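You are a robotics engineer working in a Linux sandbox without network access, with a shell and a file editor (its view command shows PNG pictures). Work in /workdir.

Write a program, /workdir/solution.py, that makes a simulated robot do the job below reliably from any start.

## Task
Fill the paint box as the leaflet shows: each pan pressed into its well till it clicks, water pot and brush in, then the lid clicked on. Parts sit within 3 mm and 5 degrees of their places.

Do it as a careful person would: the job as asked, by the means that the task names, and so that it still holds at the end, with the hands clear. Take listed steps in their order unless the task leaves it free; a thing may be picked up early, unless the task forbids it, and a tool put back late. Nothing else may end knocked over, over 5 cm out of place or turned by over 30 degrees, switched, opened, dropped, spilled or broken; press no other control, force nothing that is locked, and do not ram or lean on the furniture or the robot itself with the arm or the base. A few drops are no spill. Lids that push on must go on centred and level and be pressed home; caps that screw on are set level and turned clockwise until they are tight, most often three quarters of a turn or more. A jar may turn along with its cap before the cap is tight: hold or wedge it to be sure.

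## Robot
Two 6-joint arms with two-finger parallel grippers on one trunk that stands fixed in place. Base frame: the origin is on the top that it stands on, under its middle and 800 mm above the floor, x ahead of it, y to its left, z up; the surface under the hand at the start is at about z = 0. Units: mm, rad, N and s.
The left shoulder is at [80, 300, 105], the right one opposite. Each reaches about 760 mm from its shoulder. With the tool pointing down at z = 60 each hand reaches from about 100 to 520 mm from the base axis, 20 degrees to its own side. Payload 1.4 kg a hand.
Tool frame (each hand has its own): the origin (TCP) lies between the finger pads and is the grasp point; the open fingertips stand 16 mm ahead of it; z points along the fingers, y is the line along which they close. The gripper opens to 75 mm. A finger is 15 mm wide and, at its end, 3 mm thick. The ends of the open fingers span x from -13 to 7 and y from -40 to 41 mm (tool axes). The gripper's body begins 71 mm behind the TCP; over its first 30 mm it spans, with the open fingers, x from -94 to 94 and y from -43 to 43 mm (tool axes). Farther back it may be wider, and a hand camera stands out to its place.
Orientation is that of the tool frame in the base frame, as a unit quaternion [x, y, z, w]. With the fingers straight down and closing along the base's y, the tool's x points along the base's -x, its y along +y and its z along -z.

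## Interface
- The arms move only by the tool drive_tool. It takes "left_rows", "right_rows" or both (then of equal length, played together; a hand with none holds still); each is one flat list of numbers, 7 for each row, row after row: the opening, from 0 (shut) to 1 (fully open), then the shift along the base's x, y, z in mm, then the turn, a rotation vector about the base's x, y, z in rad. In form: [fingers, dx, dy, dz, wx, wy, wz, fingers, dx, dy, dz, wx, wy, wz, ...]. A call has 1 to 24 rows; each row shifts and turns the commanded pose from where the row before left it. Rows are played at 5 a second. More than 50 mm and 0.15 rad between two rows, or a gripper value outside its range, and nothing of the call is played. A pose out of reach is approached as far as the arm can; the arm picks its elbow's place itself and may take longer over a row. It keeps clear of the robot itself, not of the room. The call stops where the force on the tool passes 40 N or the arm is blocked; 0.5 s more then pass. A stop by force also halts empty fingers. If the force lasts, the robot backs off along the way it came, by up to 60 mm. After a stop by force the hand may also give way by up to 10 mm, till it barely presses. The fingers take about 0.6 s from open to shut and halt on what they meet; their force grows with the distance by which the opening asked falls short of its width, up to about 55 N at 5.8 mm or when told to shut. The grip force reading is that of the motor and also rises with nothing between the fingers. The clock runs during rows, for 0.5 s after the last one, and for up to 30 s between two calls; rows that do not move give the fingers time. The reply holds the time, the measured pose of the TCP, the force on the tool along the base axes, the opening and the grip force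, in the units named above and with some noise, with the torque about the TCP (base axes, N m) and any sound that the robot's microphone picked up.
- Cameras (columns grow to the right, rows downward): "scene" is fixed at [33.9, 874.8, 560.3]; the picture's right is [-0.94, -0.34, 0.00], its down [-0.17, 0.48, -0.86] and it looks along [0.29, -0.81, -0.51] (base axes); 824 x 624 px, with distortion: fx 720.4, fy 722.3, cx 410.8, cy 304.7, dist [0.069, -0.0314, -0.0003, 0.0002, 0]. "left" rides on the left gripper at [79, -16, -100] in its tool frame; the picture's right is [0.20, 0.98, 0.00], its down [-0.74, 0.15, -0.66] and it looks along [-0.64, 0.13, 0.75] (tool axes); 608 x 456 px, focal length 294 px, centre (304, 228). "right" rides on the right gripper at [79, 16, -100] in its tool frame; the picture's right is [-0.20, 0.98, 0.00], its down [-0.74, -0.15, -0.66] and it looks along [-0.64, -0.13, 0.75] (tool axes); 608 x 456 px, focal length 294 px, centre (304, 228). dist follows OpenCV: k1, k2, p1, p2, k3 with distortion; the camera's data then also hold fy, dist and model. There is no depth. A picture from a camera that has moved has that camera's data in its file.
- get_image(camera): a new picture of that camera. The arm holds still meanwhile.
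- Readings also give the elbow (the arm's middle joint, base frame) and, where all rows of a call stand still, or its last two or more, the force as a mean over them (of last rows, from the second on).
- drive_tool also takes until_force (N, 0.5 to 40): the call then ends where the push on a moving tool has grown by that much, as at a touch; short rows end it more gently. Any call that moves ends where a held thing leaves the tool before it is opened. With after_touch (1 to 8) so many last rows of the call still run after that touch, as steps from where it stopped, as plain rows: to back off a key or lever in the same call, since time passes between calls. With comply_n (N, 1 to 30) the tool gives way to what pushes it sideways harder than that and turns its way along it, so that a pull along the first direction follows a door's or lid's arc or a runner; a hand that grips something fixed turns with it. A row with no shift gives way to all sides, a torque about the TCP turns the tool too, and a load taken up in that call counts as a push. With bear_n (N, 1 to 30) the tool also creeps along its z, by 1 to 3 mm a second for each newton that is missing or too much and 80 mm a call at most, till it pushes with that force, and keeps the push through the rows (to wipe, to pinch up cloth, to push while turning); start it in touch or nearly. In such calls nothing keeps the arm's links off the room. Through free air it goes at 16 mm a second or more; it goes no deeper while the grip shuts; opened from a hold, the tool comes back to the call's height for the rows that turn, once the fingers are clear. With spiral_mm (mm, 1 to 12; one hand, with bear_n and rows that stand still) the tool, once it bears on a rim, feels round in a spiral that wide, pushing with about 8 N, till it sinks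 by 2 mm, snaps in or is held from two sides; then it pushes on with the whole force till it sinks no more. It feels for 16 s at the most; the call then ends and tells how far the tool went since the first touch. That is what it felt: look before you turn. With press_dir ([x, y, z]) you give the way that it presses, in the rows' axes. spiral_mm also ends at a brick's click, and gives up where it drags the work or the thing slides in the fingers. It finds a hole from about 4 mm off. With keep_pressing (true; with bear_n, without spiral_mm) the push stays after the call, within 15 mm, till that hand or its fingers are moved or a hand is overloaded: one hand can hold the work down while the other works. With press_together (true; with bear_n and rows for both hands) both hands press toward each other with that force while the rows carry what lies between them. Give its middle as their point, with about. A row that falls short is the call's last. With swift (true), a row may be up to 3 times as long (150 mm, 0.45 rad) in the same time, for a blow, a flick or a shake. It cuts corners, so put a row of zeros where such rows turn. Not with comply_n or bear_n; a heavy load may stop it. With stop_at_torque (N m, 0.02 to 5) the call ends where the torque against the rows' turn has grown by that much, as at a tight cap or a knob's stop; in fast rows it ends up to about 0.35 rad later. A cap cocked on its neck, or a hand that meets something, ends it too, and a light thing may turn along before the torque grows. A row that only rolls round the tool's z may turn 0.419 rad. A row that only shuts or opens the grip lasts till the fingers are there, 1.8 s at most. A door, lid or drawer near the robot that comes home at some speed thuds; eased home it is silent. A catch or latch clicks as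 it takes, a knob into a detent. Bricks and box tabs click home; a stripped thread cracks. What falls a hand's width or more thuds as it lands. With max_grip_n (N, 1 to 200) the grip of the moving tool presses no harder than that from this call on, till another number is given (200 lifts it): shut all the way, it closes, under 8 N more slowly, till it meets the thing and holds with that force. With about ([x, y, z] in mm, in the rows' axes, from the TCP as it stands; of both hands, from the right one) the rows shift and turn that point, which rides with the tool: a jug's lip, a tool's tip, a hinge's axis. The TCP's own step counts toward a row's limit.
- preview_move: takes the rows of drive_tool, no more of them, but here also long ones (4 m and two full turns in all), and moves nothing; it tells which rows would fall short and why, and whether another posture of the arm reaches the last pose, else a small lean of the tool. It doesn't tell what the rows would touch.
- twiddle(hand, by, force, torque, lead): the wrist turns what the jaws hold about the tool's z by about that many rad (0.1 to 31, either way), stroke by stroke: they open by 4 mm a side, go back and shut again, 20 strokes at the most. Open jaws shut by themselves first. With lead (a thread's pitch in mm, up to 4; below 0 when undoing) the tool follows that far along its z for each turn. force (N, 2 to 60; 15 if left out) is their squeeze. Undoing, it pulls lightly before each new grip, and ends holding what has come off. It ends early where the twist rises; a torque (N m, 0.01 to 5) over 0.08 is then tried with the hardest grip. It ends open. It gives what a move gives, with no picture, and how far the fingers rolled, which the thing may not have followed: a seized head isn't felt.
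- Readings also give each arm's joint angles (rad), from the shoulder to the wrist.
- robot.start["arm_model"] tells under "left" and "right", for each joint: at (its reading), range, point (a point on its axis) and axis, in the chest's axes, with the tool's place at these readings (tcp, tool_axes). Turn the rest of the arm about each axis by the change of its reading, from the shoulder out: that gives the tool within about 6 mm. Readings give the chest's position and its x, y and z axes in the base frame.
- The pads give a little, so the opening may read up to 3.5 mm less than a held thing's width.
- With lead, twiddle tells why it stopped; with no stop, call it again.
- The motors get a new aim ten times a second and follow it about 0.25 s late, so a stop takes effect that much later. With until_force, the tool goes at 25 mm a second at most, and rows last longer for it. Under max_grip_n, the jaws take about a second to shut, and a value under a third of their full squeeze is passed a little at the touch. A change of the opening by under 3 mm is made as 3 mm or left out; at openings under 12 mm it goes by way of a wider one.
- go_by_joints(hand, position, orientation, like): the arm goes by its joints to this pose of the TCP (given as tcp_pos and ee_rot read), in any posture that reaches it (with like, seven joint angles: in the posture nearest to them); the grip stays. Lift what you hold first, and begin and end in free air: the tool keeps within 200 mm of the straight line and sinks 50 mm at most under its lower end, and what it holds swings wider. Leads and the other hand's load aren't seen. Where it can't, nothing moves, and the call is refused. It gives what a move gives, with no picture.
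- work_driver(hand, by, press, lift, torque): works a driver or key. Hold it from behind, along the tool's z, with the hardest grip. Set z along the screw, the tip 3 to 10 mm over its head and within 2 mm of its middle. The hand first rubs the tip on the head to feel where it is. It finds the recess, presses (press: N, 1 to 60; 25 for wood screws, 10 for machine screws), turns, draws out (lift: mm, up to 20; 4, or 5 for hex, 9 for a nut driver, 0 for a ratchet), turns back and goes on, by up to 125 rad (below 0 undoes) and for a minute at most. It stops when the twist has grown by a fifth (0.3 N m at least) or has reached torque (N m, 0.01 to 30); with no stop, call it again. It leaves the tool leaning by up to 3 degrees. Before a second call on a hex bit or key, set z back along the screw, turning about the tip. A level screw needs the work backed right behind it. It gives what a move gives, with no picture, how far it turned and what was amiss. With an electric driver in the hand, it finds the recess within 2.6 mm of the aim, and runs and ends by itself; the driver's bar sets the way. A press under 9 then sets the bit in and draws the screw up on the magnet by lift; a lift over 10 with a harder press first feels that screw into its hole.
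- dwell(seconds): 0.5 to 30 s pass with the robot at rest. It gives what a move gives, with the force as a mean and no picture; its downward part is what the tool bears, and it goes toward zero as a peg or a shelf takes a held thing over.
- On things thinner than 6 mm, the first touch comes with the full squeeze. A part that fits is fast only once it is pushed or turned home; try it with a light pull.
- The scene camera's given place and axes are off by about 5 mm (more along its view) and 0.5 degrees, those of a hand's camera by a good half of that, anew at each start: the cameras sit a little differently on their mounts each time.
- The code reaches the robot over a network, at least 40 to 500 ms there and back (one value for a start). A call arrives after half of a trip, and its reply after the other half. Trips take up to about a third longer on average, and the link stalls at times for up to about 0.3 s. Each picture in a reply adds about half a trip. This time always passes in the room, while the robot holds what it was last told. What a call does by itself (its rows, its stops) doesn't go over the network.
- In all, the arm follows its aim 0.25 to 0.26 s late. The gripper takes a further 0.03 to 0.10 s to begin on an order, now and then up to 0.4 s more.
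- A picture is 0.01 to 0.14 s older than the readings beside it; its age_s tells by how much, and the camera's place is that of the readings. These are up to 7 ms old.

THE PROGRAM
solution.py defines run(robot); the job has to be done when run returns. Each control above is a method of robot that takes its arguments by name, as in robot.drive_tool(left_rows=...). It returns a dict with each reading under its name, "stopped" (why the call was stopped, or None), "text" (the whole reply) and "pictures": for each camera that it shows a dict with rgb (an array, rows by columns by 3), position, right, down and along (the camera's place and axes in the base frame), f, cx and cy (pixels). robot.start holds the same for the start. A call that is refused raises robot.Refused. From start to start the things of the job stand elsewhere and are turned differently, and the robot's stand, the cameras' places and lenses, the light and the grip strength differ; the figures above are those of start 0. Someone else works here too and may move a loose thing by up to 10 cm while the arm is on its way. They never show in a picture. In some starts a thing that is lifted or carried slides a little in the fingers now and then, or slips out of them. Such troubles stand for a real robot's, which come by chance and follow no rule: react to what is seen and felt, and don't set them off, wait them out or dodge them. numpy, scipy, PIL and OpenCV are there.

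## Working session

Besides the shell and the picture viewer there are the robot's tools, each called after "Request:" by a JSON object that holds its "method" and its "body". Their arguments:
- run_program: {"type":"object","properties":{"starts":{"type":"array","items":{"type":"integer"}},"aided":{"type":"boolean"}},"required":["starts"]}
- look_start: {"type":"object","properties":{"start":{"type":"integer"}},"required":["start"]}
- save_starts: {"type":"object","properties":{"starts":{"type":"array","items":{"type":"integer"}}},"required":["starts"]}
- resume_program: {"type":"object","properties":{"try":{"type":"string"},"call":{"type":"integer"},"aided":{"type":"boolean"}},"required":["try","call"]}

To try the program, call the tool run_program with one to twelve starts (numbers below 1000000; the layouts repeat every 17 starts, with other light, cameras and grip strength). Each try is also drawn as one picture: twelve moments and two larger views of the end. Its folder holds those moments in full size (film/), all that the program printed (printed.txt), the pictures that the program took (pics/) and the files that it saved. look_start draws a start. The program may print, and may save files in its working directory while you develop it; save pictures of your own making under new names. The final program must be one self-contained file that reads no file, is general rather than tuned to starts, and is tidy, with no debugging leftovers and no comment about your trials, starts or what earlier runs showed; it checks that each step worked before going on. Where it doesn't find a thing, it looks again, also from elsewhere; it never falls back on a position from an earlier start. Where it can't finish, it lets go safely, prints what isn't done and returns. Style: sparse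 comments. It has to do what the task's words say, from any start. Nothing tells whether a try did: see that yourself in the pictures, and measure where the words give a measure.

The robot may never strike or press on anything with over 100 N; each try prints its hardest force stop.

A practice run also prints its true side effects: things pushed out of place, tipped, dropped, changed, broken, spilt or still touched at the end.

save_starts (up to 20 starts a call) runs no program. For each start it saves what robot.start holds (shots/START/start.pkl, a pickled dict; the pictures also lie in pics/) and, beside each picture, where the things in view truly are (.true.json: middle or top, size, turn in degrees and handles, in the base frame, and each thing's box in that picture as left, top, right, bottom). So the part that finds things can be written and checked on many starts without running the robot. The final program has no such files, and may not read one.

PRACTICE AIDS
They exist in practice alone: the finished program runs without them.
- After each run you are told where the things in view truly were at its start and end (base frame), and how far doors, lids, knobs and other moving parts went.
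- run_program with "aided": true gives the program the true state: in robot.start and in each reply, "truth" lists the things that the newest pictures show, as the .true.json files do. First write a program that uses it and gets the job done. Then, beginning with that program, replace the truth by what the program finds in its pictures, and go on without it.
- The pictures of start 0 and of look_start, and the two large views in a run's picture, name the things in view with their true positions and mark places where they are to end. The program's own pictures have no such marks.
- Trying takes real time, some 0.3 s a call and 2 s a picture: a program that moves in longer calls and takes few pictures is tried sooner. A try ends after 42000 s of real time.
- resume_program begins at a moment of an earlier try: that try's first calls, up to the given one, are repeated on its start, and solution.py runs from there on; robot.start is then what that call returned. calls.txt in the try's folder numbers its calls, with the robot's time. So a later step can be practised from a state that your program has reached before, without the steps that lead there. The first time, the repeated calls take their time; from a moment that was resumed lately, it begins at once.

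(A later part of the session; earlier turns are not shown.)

```bash
cd /workdir && cat src/e_things.py
```

```text
class Part:
    """A convex piece of a thing: the hull of some points, grown by a radius."""

    def __init__(self, paint, points, radius=0.0):
        self.paint, self.points, self.radius = paint, np.asarray(points, float), radius
        self.low, self.high = self.points.min(0) - radius, self.points.max(0) + radius
        self.middle = self.points.mean(0)
        self.hull = self.points + np.sign(self.points - self.middle) * 0.8 * radius

    def outline(self, view, T, spacing=3.0):
        """Points, tangents and normals round the silhouette, in the thing's frame."""
        uv = view.project(apply(T, self.points))
        hull = cv2.convexHull(uv.astype(np.float32), returnPoints=False)[:, 0]
        a, b = self.points[hull], self.points[np.roll(hull, -1)]
        m = unit(np.cross(b - a, a - apply(inv(T), view.eye)))
        m *= np.sign(((a - self.middle) * m).sum(1))[:, None]
        length = norm(uv[np.roll(hull, -1)] - uv[hull])
        ends = np.cumsum(length)
        count = int(np.clip(ends[-1] / spacing, 16, 200))
        s = (np.arange(count) + 0.5) * ends[-1] / count
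        k = np.minimum(np.searchsorted(ends, s), len(ends) - 1)
        f = 1 - (ends[k] - s) / np.maximum(length[k], 1e-6)
        return a[k] + (b - a)[k] * f[:, None] + self.radius * m[k], unit(b - a)[k], m[k]


def lathe(*rings):
    return np.vstack([ring(radius, z, 20) for radius, z in rings])


def leanings(degrees, count):
    return [turn((np.cos(a), np.sin(a), 0), degrees) for a in np.arange(count) * 2 * np.pi / count]


def grasps(frames, pitches, tip):
    """Tool poses that close along each frame's y, pitched about it, with the fingers reaching down to tip."""
    return products(frames, [pose((0, 0, tip + 7.5 * abs(np.sin(np.radians(a))))) @ turn(EY, a) @ DOWN @ pose((2, 0, -15))
                             for a in pitches])


Sighting = collections.namedtuple("Sighting", "T mark edges eye")  # the mark runs from 0 to 1


class Thing:
    """Something to be put into the box: how it looks and how it is handled. In its place its z points up."""

    parts, creases, stack = (), None, 2  # the first part is searched for; they are stacked along that axis
    glossy, sheen = False, 0.0  # whether its sides mirror their surroundings; how much of its colour gleams hide
    tone, sway, slight = (0, 2), 12, 11  # its brightness; how far a guess may be off; a tilt that counts as none
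    height = 5.0  # of the first part over the board, as a first guess
    aim, distance = np.zeros(3), 55.0  # what to point at for a close look, and from how far
    spins = turns(EZ, (0, 180))  # turns that leave it the same
    rests = [np.eye(4)]  # ways to lie it down
    lift, squeeze, clicks = 30.0, 55, True
    gives = (0, -8, 8, -18, 18)  # degrees by which it may have turned between the fingers
    faint = -np.inf  # in the fingers, what lies lower than this is hard to make out
    # The way in: the leading corner's shift outward, its height over its place, the share of the tilt,
    # the force outward and the force down, and the rows that it takes to get there.
    depth = WELL_DEPTH
    steps = ((-4, 7.5, 1, 0, 0, 0), (-4, 1.5, 1, 0, 1.5, 5), (-3, 1.5, 1, 3, 0, 2), (0.5, 1.5, 1, 3, 0, 8),
             (0.5, 1, 1, 3, 2.5, 2), (0.5, 0, 0, 3, 3, 12), (0, 0, 0, 0, 4, 3), (0, 0, 0, 0, 0, 2))
    stir = 25.0  # degrees by which the outward force swings, so that friction on one wall cannot hold the corner
    play = (3, 5)  # how freely it is fitted when its place in the box is checked
    allowed = (2.8, 2.8, 3.8, 5.5)  # how far off its place it may then seem: along its axes, and turned

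    def __init__(self, name, seat, seats=None):
        self.name, self.seat = name, seat
        self.seats = seat @ (self.spins if seats is None else seats)
        self.hull = np.vstack([part.hull for part in self.parts])
        self.leads, self.seated, self.clicked, self.dropped = [], False, False, False
        self.failures = np.zeros((2, 1)) + self.dislikes()

    def dislikes(self):
        """Costs of the grasps that give a poor view of the thing in the fingers."""
        return np.zeros(len(self.grasps))

    def like(self, T, other):
        """Of the poses that look the same as T, the one nearest to another."""
        options = T @ self.spins
        return options[(options[:, :3, :3] * other[:3, :3]).sum((1, 2)).argmax()]

    def shell(self):
        return self.hull

    def bottom(self, T):
        return apply(T, self.shell())[:, 2].min()

    def room(self, X):
        return box_distance(X, self.half)

    def width(self, g):
        return np.ptp(self.hull @ self.grasps[g, :3, 1])

    def ordered(self, view, T):
        eye = apply(inv(T), view.eye)
        return sorted(self.parts, key=lambda part: np.maximum(part.low - eye, eye - part.high)[self.stack])

    def edges(self, view, T):
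        """The edges in view, as (the paint inside them, points, tangents, normals)."""
        found, covers = [], []
        for part in self.ordered(view, T):
            P, t, m = part.outline(view, T)
            uv = view.project(apply(T, P))
            keep = np.all([depth_in(cover, uv) < -0.7 for cover in covers] + [np.ones(len(P), bool)], 0)
            found.append((None if self.glossy or part.paint == "white" else part.paint, P[keep], t[keep], m[keep]))
            covers.append(uv)
        if self.faces(view, T):
            P, t, m = self.creases.outline(view, T)
            keep = depth_in(covers[0], view.project(apply(T, P))) > 2.2
            found.append((self.creases.paint, P[keep], t[keep], m[keep]))
        return [edges for edges in found if len(edges[1])]

    def faces(self, view, T):
        return self.creases is not None and apply(inv(T), view.eye)[2] > self.creases.high[2] + 25

    def cover(self, view, T):
        """How the picture's colours agree with a pose: sum, count, and the pixels of the first part."""
        parts = self.ordered(view, T)[::-1]
        hulls = [view.project(apply(T, part.hull)) for part in parts]
        low = np.maximum(np.vstack(hulls).min(0), 0).astype(int)
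        high = np.minimum(np.vstack(hulls).max(0) + 2, view.hidden.shape[::-1]).astype(int)
        if (high <= low).any():
            return 0.0, 0, np.zeros((0, 2), int)
        patch = np.s_[low[1]:high[1], low[0]:high[0]]
        labels = np.zeros(view.hidden[patch].shape, np.uint8)
        for part, uv in zip(parts, hulls):
            cv2.fillConvexPoly(labels, cv2.convexHull(np.round(np.clip(uv - low, -3000, 3000) * 8).astype(np.int32)),
                               1 + self.parts.index(part), shift=3)
        labels[view.hidden[patch] > 0] = 0
        total = sum((2 * view.paint(part.paint)[patch][labels == i + 1] - 1).sum() for i, part in enumerate(self.parts))
        return float(total), int((labels > 0).sum()), np.argwhere(labels == 1)[:, ::-1] + low

    def painted(self, view, T):
        """How much of the first part has its colour."""
        own = self.cover(view, T)[2]
        return view.paint(self.parts[0].paint)[own[:, 1], own[:, 0]].sum() / max(len(own), 1)

    def find_edges(self, view, T, reach):
        """Edge points, where the picture has them, the way across, their weight and how clear they are."""
        steps = np.arange(-reach - 3, reach + 3.01, 0.5)
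        near = np.exp(-0.5 * (steps[6:-6] / reach) ** 2)
        rows = []
        for paint, P, t, m in self.edges(view, T):
            uv, n = view.across(apply(T, P), t @ T[:3, :3].T, m @ T[:3, :3].T)
            C, i = profiles(view.rgb, uv, n, steps), np.arange(len(P))
            strength = norm(C[:, 4:-8] - C[:, 8:-4])
            strength = strength / (strength + 25)
            if paint == "black":
                light = np.log(C.max(-1) + 20)
                strength = np.maximum(np.tanh(1.5 * (light[:, 8:-4] - light[:, 4:-8])), 0.25 * strength)
            elif paint:
                total = np.cumsum(profiles(view.paint(paint), uv, n, steps), 1)
                strength = np.maximum((2 * total[:, 6:-6] - total[:, :-12] - total[:, 12:]) / 6, 0.45 * strength)
            k = (strength * near).argmax(1)
            contrast = unit(C[i, k + 3] - C[i, k + 10])
            slope = ((C[:, :-2] - C[:, 2:]) * contrast[:, None]).sum(-1)
            found = uv + n * (steps[1] + 0.5 * crest(slope, k + 5))[:, None]
            weight = np.full(len(P), 1.0 if paint else 0.5) * view.shows(uv)
            rows.append((P, found, n, weight, ramp(strength[i, k], 0.1, 0.3)))
        return [np.concatenate(column) for column in zip(*rows)]

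    def fit(self, view, T, prior, sunk=-np.inf, shaded=False):
        """Refines a pose. What lies lower than sunk in the thing's frame is not looked for; in shade, colour counts less."""
        for reach in (6, 4, 3, 2):
            P, found, n, weight, clear = self.find_edges(view, T, reach)
            P, found, n, weight, clear = (column[P[:, 2] > sunk] for column in (P, found, n, weight, clear))
            T, r, _ = adjust(T, view, P, found, n, 1.5 * weight * clear, prior, max(0.35 * reach, 1.0))
        edges = (weight * clear * np.exp(-0.5 * (r / 0.8) ** 2)).sum()
        total, count, own = self.cover(view, T)
        if len(own) < 12:
            return Sighting(T, 0.0, 0.0, view.eye)
        value = np.percentile(view.hsv[own[:, 1], own[:, 0], 2], 70)
        colour = ramp(value - self.tone[0], -0.08, 0.04) * ramp(self.tone[1] - value, -0.08, 0.04)
        colour *= ramp(total / count + self.sheen, -0.4, 0.8)
        colour = 0.8 + 0.2 * colour if shaded else colour
        share = edges / max(weight.sum(), 1) * min(1, 1.8 * (weight > 0).mean())
        return Sighting(T, float(colour * share), float(edges * colour ** 0.5), view.eye)

    def blobs(self, view):
        """Middles of the near patches of the first part's colour that have about its size."""
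        part, found = self.parts[0], []
        size = np.sort(np.ptp(part.hull, axis=0))
        for level in (0.5, 0.85):
            mask = ((view.paint(part.paint) > level) & (view.hidden == 0)).astype(np.uint8)
            _, _, stats, middles = cv2.connectedComponentsWithStats(cv2.morphologyEx(mask, cv2.MORPH_OPEN, np.ones((3, 3))))
            for (_, _, w, h, area), uv in zip(stats[1:], middles[1:]):
                p = view.hit(uv, BOARD_TOP + self.height)
                scale = view.f[0] / ((p - view.eye) @ view.T[:3, 2])
                if (area > 25 and 0.35 * size[0] * size[1] < area / scale ** 2 < 3.5 * size[1] * size[2]
                        and max(w, h) / scale < 2.6 * size[2] and norm(p - view.eye) < 350 and 60 < p[0] < 620
                        and all(norm(uv - other) > 4 * scale for other in found)):
                    found.append(uv)
        return found

    def seed(self, view, T, p):
        """Centres a guess on a patch of colour. Gives how promising it is, and the guess."""
        own = self.cover(view, T)[2]
        T = pose(p - view.hit(own.mean(0), p[2])) @ T if len(own) else T
        return self.promise(view, T), T

    def promise(self, view, T):
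        return self.cover(view, T)[0]

    def sight(self, view, uv, ground, tries, even):
        """The best pose for a patch of colour. On even ground a thing hardly lies askew."""
        p = view.hit(uv, ground + self.height)
        seeds = [self.seed(view, pose(p) @ R @ pose(-self.parts[0].middle), p) for R in self.attitudes]
        seeds = [T for _, T in sorted(seeds, key=lambda seed: -seed[0])]
        free = [self.fit(view, T, Prior(T, (20, 20, 6), self.sway)) for T in seeds[:tries]]
        level = [T for T in seeds if lean(T) < 1][:1] + [flat(s.T[:3, 3], heading(s.T)) for s in free if lean(s.T) < self.slight]
        level = [self.fit(view, T, Prior(T, (20, 20, 6), (0.3, 0.3, 12))) for T in level[:3]]
        return max(level + [s for s in free if lean(s.T) >= self.slight], default=Sighting(None, 0.0, 0.0, view.eye),
                   key=lambda s: s.edges * (1.1 if lean(s.T) < self.slight else 1 - 0.25 * even * (abs(s.T[2, :3]).max() < 0.97)))

    def entries(self):
        """The corners that may go in first: for each its place, the way out through it, and the tilt."""
        ways = np.array([(1, 1, 0), (1, -1, 0), (-1, 1, 0), (-1, -1, 0)], float)
        return [(self.half * (u - EZ), u, np.radians(np.cross(EZ, u * self.tilts))) for u in ways]

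    def entering(self, k, shift, height, share):
        """The move, in the box's frame, from its place to a step on the k-th way in."""
        corner, way, tilt = self.entries()[k]
        return self.seat @ pose(corner + shift * way + height * EZ, spin(share * tilt)) @ pose(-corner) @ inv(self.seat)


SIDES = [np.eye(4), turn(EY, 90), turn(EY, -90), turn(EX, 90), turn(EX, -90)]


class Pan(Thing):
    half = np.array([11, 16.5, 8])
    creases = Part(None, corners((-10.35, -15.9, 7.15), (10.35, 15.9, 7.15))[::2])
    attitudes = np.vstack([products([np.eye(4)] + leanings(26, 6), turns(EZ, range(0, 180, 20))),
                           products(turns(EZ, range(0, 360, 20)), [turn(EY, 90), turn(EX, 90)]),
                           products(turns(EZ, range(0, 180, 30)), [turn(EY, 180)])])
    grasps = grasps(turns(EZ, range(0, 360, 90)), range(-180, 180, 12), 0.5)
    rests = SIDES + [turn(EY, 180)]
    tilts = np.array([11.5, 7.6, 0])

    def __init__(self, colour):
        self.parts = (Part(colour, corners((-8.95, -14.5, -1.2), (8.95, 14.5, 6.3)), 1.7),
                      Part("white", corners((-10.4, -15.85, -7.4), (10.4, 15.85, -2.5)), 0.5))
        self.tone = {"orange": (0.55, 2), "brown": (0, 0.55)}.get(colour, (0, 2))
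        super().__init__(colour + " pan", flat((*WELLS[colour], 8 - self.depth), 90))

    def dislikes(self):
        return 0.4 * abs(self.grasps[:, 0, 1])


class Pot(Thing):
    half = np.array([18, 18, 13.5])
    parts = (Part("teal", lathe((16.2, -12.7), (17.2, -11.7), (17.2, 12.4)), 0.7),)
    creases, glossy, sheen = Part("black", ring(16.4, 13.2, 40)), True, 0.5
    attitudes = np.array([np.eye(4)] + leanings(28, 8) + leanings(90, 16))
    height, spins = 11.0, turns(EZ, range(0, 360, 2))
    grasps, rests = grasps(turns(EZ, range(0, 360, 30)), range(-180, 180, 12), 0), SIDES
    lift, squeeze, clicks, stir = 35.0, 20, False, 0.0
    steps = np.array(Thing.steps) - np.outer((0, 2, 2, 2, 2, 1, 0, 0), np.eye(6)[1])  # its foot is rounded
    allowed = (2.5, 2.5, 3.5, 3.2)

    def __init__(self):
        super().__init__("water pot", pose((*POT_WELL, 13.5 - self.depth)), self.spins[::15])

    def room(self, X):
        return box_distance(np.stack([norm(X[..., :2]), X[..., 2]], -1), self.half[1:])

    def width(self, g):
        return 36.0

    def seed(self, view, T, p):
        """Its mouth is dark within a bright rim."""
        _, T = super().seed(view, T, p)
        total, count, _ = self.cover(view, T)
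        if not self.faces(view, T):
            return total / max(count, 1), T
        shifts = plan_grid(14, 14, 1).reshape(-1, 1, 3)
        inside, rim = (view.sample(view.hsv, apply(T, ring(radius, 13.3)) + shifts)[..., 2] + 0.05 for radius in (14.6, 17))
        score = np.minimum(np.log(rim / inside), 0.6).mean(1)
        return 3 * score.max(), pose(shifts[score.argmax(), 0]) @ T

    def entries(self):
        return [(self.half * (u - EZ), u, np.radians(16 * np.cross(EZ, u))) for u in ring(1, 0, 8)]


def along_y(*rings):
    return apply(turn(EX, -90), lathe(*rings))


class Brush(Thing):
    half, stack = np.array([6, 75, 6]), 1
    parts = (Part("gold", along_y((5.8, -45), (5.8, -25))), Part("black", along_y((5.8, -25), (5.8, 60), (3.6, 75))),
             Part("brown", along_y((0.5, -75), (3.7, -66), (5.7, -55), (5.5, -45))))
    attitudes = turns(EZ, range(0, 360, 4))
    height, distance, sway, slight, spins = 12.0, 75.0, 3, 12, turns(EY, range(0, 360, 2))
    frames = pose((0, 7, 0)) @ products(turns(EY, range(-30, 31, 10)), turns(EZ, (90, -90)))
    grasps = np.vstack([grasps(frames, range(-18, 19, 6), -4.5), grasps(frames, [0], 2)])  # the last ones for the groove
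    squeeze, clicks, stir, sheen = 25, False, 0.0, 0.45
    steps = ((-4, 6, 1, 0, 0, 0), (-4, -0.5, 1, 0, 0.6, 5), (-3, -0.5, 1, 3, 0, 2), (4, -0.5, 1, 3, 0, 10), (3, -0.5, 1, 0, 0, 2))
    gives, play, allowed = (0, -3, 3), ((3, 3, 0.1), (0.1, 0.1, 3)), (2.4, 2.9, 1, 3)

    def __init__(self):
        super().__init__("brush", pose((*GROOVE, 6 - self.depth)), turns(EY, range(-30, 31, 10)))

    def dislikes(self):
        return 1.5 * (self.grasps[:, 1, 0] > 0) + 4 * (np.arange(len(self.grasps)) >= len(self.grasps) - len(self.frames))

    def entries(self):
        return [(np.array([0, 75, -3.6]), EY, np.radians(-11 * EX))]

    def width(self, g):
        return 12.0

    def find_edges(self, view, T, reach):
        """The glossy handle's long sides tell little beside the ferrule and the ends."""
        P, found, n, weight, clear = super().find_edges(view, T, reach)
        return P, found, n, weight * np.where((P[:, 1] > -24.5) & (P[:, 1] < 74), 0.15, 1), clear

    def sight(self, view, uv, ground, tries, even):
        found = [Thing.sight(self, view, uv, ground + dz, 1, even) for dz in (0, -7, 7)[:3 if tries > 2 else 1]]
        return max(found, key=lambda s: s.edges)


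class Lid(Thing):
    """It is clear: only its knob has a colour, and its walls show as faint straight lines."""

    half = np.array([62.5, 105, 17.5])
    parts = (Part("knob", lathe((10.2, 19), (10.2, 36)), 1.5),)
    attitudes = turns(EZ, range(0, 180, 3))
    height, aim, distance, sway, slight = 45.0, 20 * EZ, 70.0, (4, 4, 6), 2.5
    grasps = grasps(turns(EZ, range(0, 360, 15)), range(-24, 25, 8), 21.5)
    lift, faint = 45.0, 17.55
    tilts, steps = np.array([3.5, 2.1, 0]), np.array(Thing.steps) * [-1, 1, 1, -0.8, 1, 1]
    gives, play, allowed = (0,), (3, 2), (2.5, 2.5, 3.5, 1.5)

    def __init__(self):
        super().__init__("lid", pose((0, 0, 17.5 - self.depth)))

    def shell(self):
        P = np.array(list(itertools.product(np.linspace(-1, 1, 7), np.linspace(-1, 1, 11), (-1, 1))))
        return P[abs(P[:, :2]).max(1) == 1] * self.half

    def room(self, X):
        return np.minimum(box_distance(X, self.half), box_distance(X - 27.5 * EZ, (12, 12, 10)))

    def width(self, g):
        return 24.0

    def wall_edges(self, view, T, reach):
        P, m = [], []
        for half, z in (((60.5, 103), -17.5), (self.half[:2], 17.5)):
            for axis, s in itertools.product((0, 1), (1, -1)):
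                for t in np.linspace(-1, 1, 5 + 3 * (1 - axis)) * (half[1 - axis] - 16):
                    m.append(s * np.eye(3)[axis])
                    P.append(m[-1] * half[axis] + t * np.eye(3)[1 - axis] + z * EZ)
        P, m = np.array(P), np.array(m)
        X, along = apply(T, P), np.cross(m, EZ) @ T[:3, :3].T
        uv, n = view.across(X, along, m @ T[:3, :3].T)
        steps = np.arange(-reach - 2, reach + 2.01, 0.5)
        p = np.log(profiles(view.rgb, uv, n, steps, 10.8).sum(2) + 30)
        slope = p[:, :-4] - p[:, 4:]
        inside = (P[:, 2] < 0) & (((view.project(X + 35 * T[:3, 2]) - uv) * n).sum(1) > 5)
        slope = np.where(inside[:, None], slope, abs(slope))
        strength = slope / (abs(slope) + 0.03)
        k = (strength[:, 2:-2] * np.exp(-0.5 * (steps[4:-4] / reach) ** 2)).argmax(1) + 2
        found = uv + n * (steps[2] + 0.5 * crest(slope, k))[:, None]
        shown = np.all([view.shows(view.project(X + t * along) + a * n) for t in (-9, 0, 9) for a in (-3, 3)], 0)
        return P, found, n, shown * np.where(inside, 3.0, 1.0), ramp(strength[np.arange(len(P)), k], 0.15, 0.5)

    def find_edges(self, view, T, reach):
        knob = super().find_edges(view, T, reach)
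        knob[3] = 0.5 * knob[3]
        return [np.concatenate(pair) for pair in zip(knob, self.wall_edges(view, T, 1.3 * reach))]

    def promise(self, view, T):
        _, _, _, weight, clear = self.wall_edges(view, T, 4)
        return weight @ (clear - 0.4)
```

```bash
cd /workdir && cat src/f_bench.py
```

```text
CELL = 5.0
FLOOR = apply(pose((350, 0, 0)), plan_grid(400, 700, CELL))
BOARD_HALF = np.array([130.0, 300.0])
SPARE = 14.0  # how much wider than a thing the fingers open to take it
SURVEY = ((400, 300), (400, 460), (240, 440), (220, 270), (230, 80), (400, 110))


def worth(sighting):
    return sighting.mark * np.interp(norm(sighting.T[:3, 3] - sighting.eye), (200, 350), (1, 0.7))


class Bench:
    """What is known of the bench and the things on it, and the moves that keep clear of them."""

    def __init__(self, robot):
        self.arms = [Arm(robot, "left"), Arm(robot, "right")]
        self.things = [Pan(colour) for colour in WELLS] + [Pot(), Brush(), Lid()]
        self.busy = self.calibration = self.board = None
        self.wood, self.seen, self.hills = np.zeros((3,) + FLOOR.shape[:2])
        self.random = np.random.default_rng(0)

    @property
    def box(self):
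        return self.calibration.box

    def where(self, thing):
        if thing.seated:
            return self.box @ thing.seat
        return max(thing.leads, key=worth).T if thing.leads else None

    def loose(self):
        return [thing for thing in self.things if not thing.seated and all(arm.load is not thing for arm in self.arms)]

    def on_box(self, point, margin=0.0):
        return (abs(apply(inv(self.box), point)[:2]) < BOX_HALF + margin).all()

    def spare(self, T):
        return SPARE / (1 + self.on_box(T[:3, 3]))

    def even(self, point, reach):
        """Whether a thing of that size has nothing there to lie askew on."""
        if self.board is None or self.on_box(point, reach + 10):
            return False
        return abs(box_distance(apply(inv(self.board), point)[:2], BOARD_HALF)) > reach + 15

    def room(self, X, skip=None, box_top=0.0):
        """How far points stay from the things, the box and whatever else stands on the bench."""
        i = np.clip(np.round((X[..., :2] - FLOOR[0, 0, :2]) / CELL).astype(int), 0, np.array(self.hills.shape) - 1)
        hill = self.hills[i[..., 0], i[..., 1]]
        room = np.where(hill > 0, 0.5 * (X[..., 2] - hill), 99.0)
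        if self.calibration:
            room = np.minimum(room, box_distance(apply(inv(self.box), X) - (box_top - 20) * EZ, (62.5, 105, 20)))
        for thing in self.things:
            T = self.where(thing)
            if thing is not skip and T is not None:
                room = np.minimum(room, thing.room(apply(inv(T), X)))
        return room

    def clearance(self, arm, poses):
        """The room of the hand and its load at each pose."""
        P = hand_points(max(arm.gap, 75 * arm.grip))
        if arm.load:
            P = np.vstack([P, apply(arm.hold, arm.load.shell())])
        X = apply_all(poses, P)
        return np.minimum(self.room(X), X[..., 2] - BOARD_TOP).min(-1)

    def travel(self, arm, goal):
        """Takes a hand to a pose by the lowest way that keeps clear, with the other hand out of its way."""
        if self.busy not in (None, arm):
            self.park(self.busy)
        self.busy = arm
        q, room = arm.solve(goal)
        if room < -0.01:
            raise Trouble(f"the {arm.side} hand cannot reach")
        heights = (0, 75, 90, 105, 120, 140) if self.calibration else (110,)
        routes = [arm.route(q, height) for height in heights]
        rooms = np.array([self.clearance(arm, arm.fk(route + arm.bias)).min() for route in routes])
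        arm.follow(routes[np.argmax(rooms > min(22, rooms.max() - 1))], 3)

    def park(self, arm):
        self.travel(arm, pose((280, 420 * arm.sign, 150)) @ turn(EY, -12) @ turn(EZ, 20 * arm.sign) @ DOWN)
        self.busy = None

    def nearest(self, point):
        return min(self.arms, key=lambda arm: norm(point[:2] - arm.points[0, :2]) - 60 * (arm is self.busy))

    def see(self, arm, point, distance, twist=0.0):
        """A picture with the fingers pointing at a place from that far away, as upright as they can and past the shoulder."""
        arm.grip = arm.grip if arm.load else 1.0
        F = arm.outward(np.asarray(point, float))
        options = np.array([drawn_back(F @ pose(beyond * EX) @ turn(EY, -a) @ turn(EZ, twist + more_twist) @ DOWN, distance + more)
                            for beyond, more in ((0, 0), (0, 25), (45, 10), (0, 60), (80, 30)) for more_twist in (0, 50, -50, 95, -95)
                            for a in sorted(range(-24, 49, 6), key=abs)])
        q, room = arm.solve(options)
        sight = np.linspace(F[:3, 3], (options @ arm.mount)[:, :3, 3], 8, axis=1)
        good = np.min([room / 0.04, self.clearance(arm, options) / 15, (arm.from_upper_arm(q, sight).min(1) - 45) / 20], 0)
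        if good.max() < 0.3:
            raise Trouble(f"the {arm.side} hand cannot get a view")
        self.travel(arm, options[np.argmax(np.minimum(good, 1))])
        return arm.look()

    def survey(self, arm, jitter=0.0):
        views = []
        for x, y in SURVEY + self.random.uniform(-1, 1, (len(SURVEY), 2)) * jitter:
            views.append(self.see(arm, (x, y * arm.sign, 10), 130, self.random.uniform(-2, 2) * jitter))
        return views

    def explore(self):
        """Looks over the bench, finds the box, and learns from it how each arm and camera truly stand."""
        for arm in self.arms:
            arm.sync()
        views = []
        for jitter in (0, 25, 40):
            views += [view for arm in self.arms for view in self.survey(arm, jitter)]
            edges, box = max((search_box(view) for view in views), key=lambda found: found[0])
            if edges > 150:
                break
        else:
            raise Trouble("the paint box was not found")
        self.calibration = Calibration(self.arms, flat((*box[:2, 3], BOX_TOP), heading(box)))
        for arm in self.arms[::-1]:
            views += self.calibrate(arm, [view for view in views if view.arm is arm])
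        for view in views:
            self.notice(view.arm.view(view.picture, view.q, view.gap))

    def calibrate(self, arm, earlier):
        views = []
        for more in (0, 20, -20):
            views += [self.see(arm, self.box[:3, 3] + (0, y * arm.sign, 0), distance, twist * arm.sign + more)
                      for y, distance, twist in ((0, 110, 0), (30, 75, 55), (-20, 80, -45))]
            mount = mount_from_tips(arm, earlier + views)
            arm.mount = arm.mount if mount is None else mount
            good = []
            for view in views[-3:]:
                view = arm.view(view.picture, view.q, view.gap)
                if self.sight_box(view, wide=True) is not None:
                    good.append(view)
            if len(good) > 1 and (mount is not None or more < 0):
                arm.white = box_white(good, self.box)
                return views
        raise Trouble(f"the {arm.side} camera cannot make out the paint box")

    def sight_box(self, view, wide=False, also=None):
        """The box's pose as this picture shows it, or None."""
        filled = [thing for thing in self.things if thing.seated or thing is also]
        for spread in (50,) if wide else (0, 20, 110):
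            guess = match_box(view, self.box, spread, range(-9, 10, 3), (0.93, 1, 1.07)) if spread else self.box
            T, edges, share, information = fit_box(view, guess, filled)
            if edges > 45 and share > 0.6:
                return self.calibration.add(view, T, information)
        return None

    def find_box(self, arm):
        """Looks for the box again from higher up, all round its last place."""
        filled = [thing for thing in self.things if thing.seated]
        for dx, dy in ((0, 0), (0, 70), (0, -70), (60, 0), (-50, 0)):
            with contextlib.suppress(Trouble):
                view = self.see(arm, self.box[:3, 3] + (dx, dy, 0), 110)
                for part in arm.load.parts if arm.load else ():
                    view.hide(apply(arm.tool @ arm.hold, part.hull), 4)
                edges, T = search_box(view, filled)
                if edges > 100:
                    return self.calibration.add(view, T, fit_box(view, T, filled)[3])
        raise Lost("the paint box was not found")

    def notice(self, view, wanted=None):
        """Takes in what a picture shows of the loose things and of the bench."""
        seated = [(self.where(thing), thing.hull) for thing in self.things if thing.seated]
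        outlines = [view.project(apply(T, hull)) for T, hull in seated]
        for thing in self.loose():
            found = []
            for uv in thing.blobs(view):
                over = thing.half[2] < 10 and any(depth_in(outline, uv[None]) > 0 for outline in outlines)
                if over and not (thing is wanted and thing.dropped):
                    continue
                ground = BOX_TOP + 8 * over if self.on_box(view.hit(uv, BOX_TOP + thing.height)) else BOARD_TOP
                even = self.even(view.hit(uv, ground + thing.height), norm(thing.half[:2]))
                s = thing.sight(view, uv, ground, 8 if thing is wanted else 2, even)
                if s.mark > 0.22 and not (over and any(apart(T, s.T)[0] < 14 for T, _ in seated)):
                    found.append(s)
            if thing is wanted and not any(s.mark > 0.6 for s in found):
                found += [thing.fit(view, old.T, Prior(old.T, 6, 4)) for old in thing.leads]
            found = [s for s in found if s.mark > 0.22]
            kept = [old._replace(mark=old.mark * self.standing(thing, old, view, found, thing is wanted)) for old in thing.leads]
            thing.leads = found + [old for old in kept if old.mark > 0.22]
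        self.chart(view)

    @staticmethod
    def standing(thing, old, view, found, sought):
        """How much of an earlier sighting's worth is left after this picture."""
        p = old.T[:3, 3]
        if any(norm(s.T[:3, 3] - p) < 25 and worth(s) > 0.8 * worth(old) or s.mark > max(0.7, old.mark - 0.15) for s in found):
            return 0.0
        if norm(p - view.eye) < 260 and view.shows(view.project(apply(old.T, thing.parts[0].hull)), 12).mean() > 0.7:
            return 0.0 if sought else 0.7
        return 1.0

    def chart(self, view):
        """Where the bare bench is not to be seen, something is taken to stand, as steep as a propped-up card."""
        distance = norm(FLOOR - view.eye)
        shown = view.shows(view.project(FLOOR)) & ((FLOOR - view.eye) @ view.T[:3, 2] > 30)
        weight = shown * view.eye[2] / distance * (200 / distance) ** 2
        fade = 1 - 0.2 * np.minimum(weight, 1)
        self.wood = self.wood * fade + weight * view.sample(view.paint("wood"), FLOOR)
        self.seen = self.seen * fade + weight
        covered = np.where(self.seen > 0.01, 1 - 2 * self.wood / np.maximum(self.seen, 0.01), 0).astype(np.float32)
        self.board = match_board(covered, self.box)
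        taken = (covered > 0.1) & (box_distance(apply(inv(self.board), FLOOR)[..., :2], BOARD_HALF) > 8)
        for thing in self.things:
            T = self.where(thing)
            if T is not None:
                taken &= thing.room(apply(inv(T), FLOOR + T[2, 3] * EZ)) > 12
        taken = cv2.morphologyEx(taken.astype(np.uint8), cv2.MORPH_OPEN, np.ones((3, 3)))
        taken = cv2.morphologyEx(taken, cv2.MORPH_CLOSE, np.ones((5, 5)))
        self.hills = np.clip(1.9 * CELL * (cv2.distanceTransform(taken, cv2.DIST_L2, 5) - 1), 0, 260) * (FLOOR[..., 0] > 140)

    def find(self, thing):
        """Gets a close, clear view of a thing, and gives its pose."""
        point, doubts = None, []
        for n in range(12):
            if n % 6 == 5 or not thing.leads and point is None:
                for arm in self.arms:
                    for view in self.survey(arm, 30):
                        self.notice(view)
            leads = [(worth(s) * 0.7 ** sum(norm(s.T[:3, 3] - p) < 30 for p in doubts), apply(s.T, thing.aim))
                     for s in thing.leads]
            value, best = max(leads, key=lambda lead: lead[0], default=(0, None))
            lost = value < 0.3 and point is not None and n % 6 < 3
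            point = point if lost or best is None else best
            if point is None:
                continue
            with contextlib.suppress(Trouble):
                view = self.see(self.nearest(point), point, thing.distance + 60 * lost, (0, 60, -60)[n % 3])
                self.notice(view, thing)
                s = max((s for s in thing.leads if s.eye is view.eye), key=worth, default=None)
                if s and s.mark > max(0.56 - 0.025 * n, 0.36) and norm(apply(s.T, thing.aim) - point) < 45 and not lost:
                    thing.leads = [s]
                    return s.T
            doubts.append(point)
        raise Lost(f"the {thing.name} was not found")

    def free_spots(self, thing, count=6):
        """Places on the board with room for a thing, near to both arms."""
        reach = norm(thing.half[:2])
        P = apply(self.board, plan_grid(*np.maximum(BOARD_HALF - 8 - 0.8 * reach, 1), 10)).reshape(-1, 3)
        room = self.room(P + (BOARD_TOP + 8) * EZ, thing) - reach
        cost = np.max([norm(P[:, :2] - arm.points[0, :2]) for arm in self.arms], 0) - 3 * np.minimum(room, 40)
        cost = np.where(room > 10, cost + self.random.uniform(0, 30, len(P)), np.inf)
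        spots = []
        while len(spots) < count and cost.min() < np.inf:
            spots.append(P[cost.argmin()])
            cost[norm(P - spots[-1]) < 65] = np.inf
        return spots


def match_board(covered, box):
    """The pose of the board under the box, from a map of where the bench is covered."""
    best = (-np.inf,)
    for a in heading(box) + np.arange(-3, 4):
        d = box_distance(apply(turn(EZ, -a), plan_grid(330, 330, CELL))[..., :2], BOARD_HALF)
        score = cv2.filter2D(covered, -1, np.where(abs(d) < 20, -np.sign(d), 0).astype(np.float32), borderType=cv2.BORDER_CONSTANT)
        score[norm(FLOOR[..., :2] - box[:2, 3]) > 180] = -np.inf
        best = max(best, (score.max(), a, score.argmax()))
    return flat(FLOOR.reshape(-1, 3)[best[2]], best[1])
```

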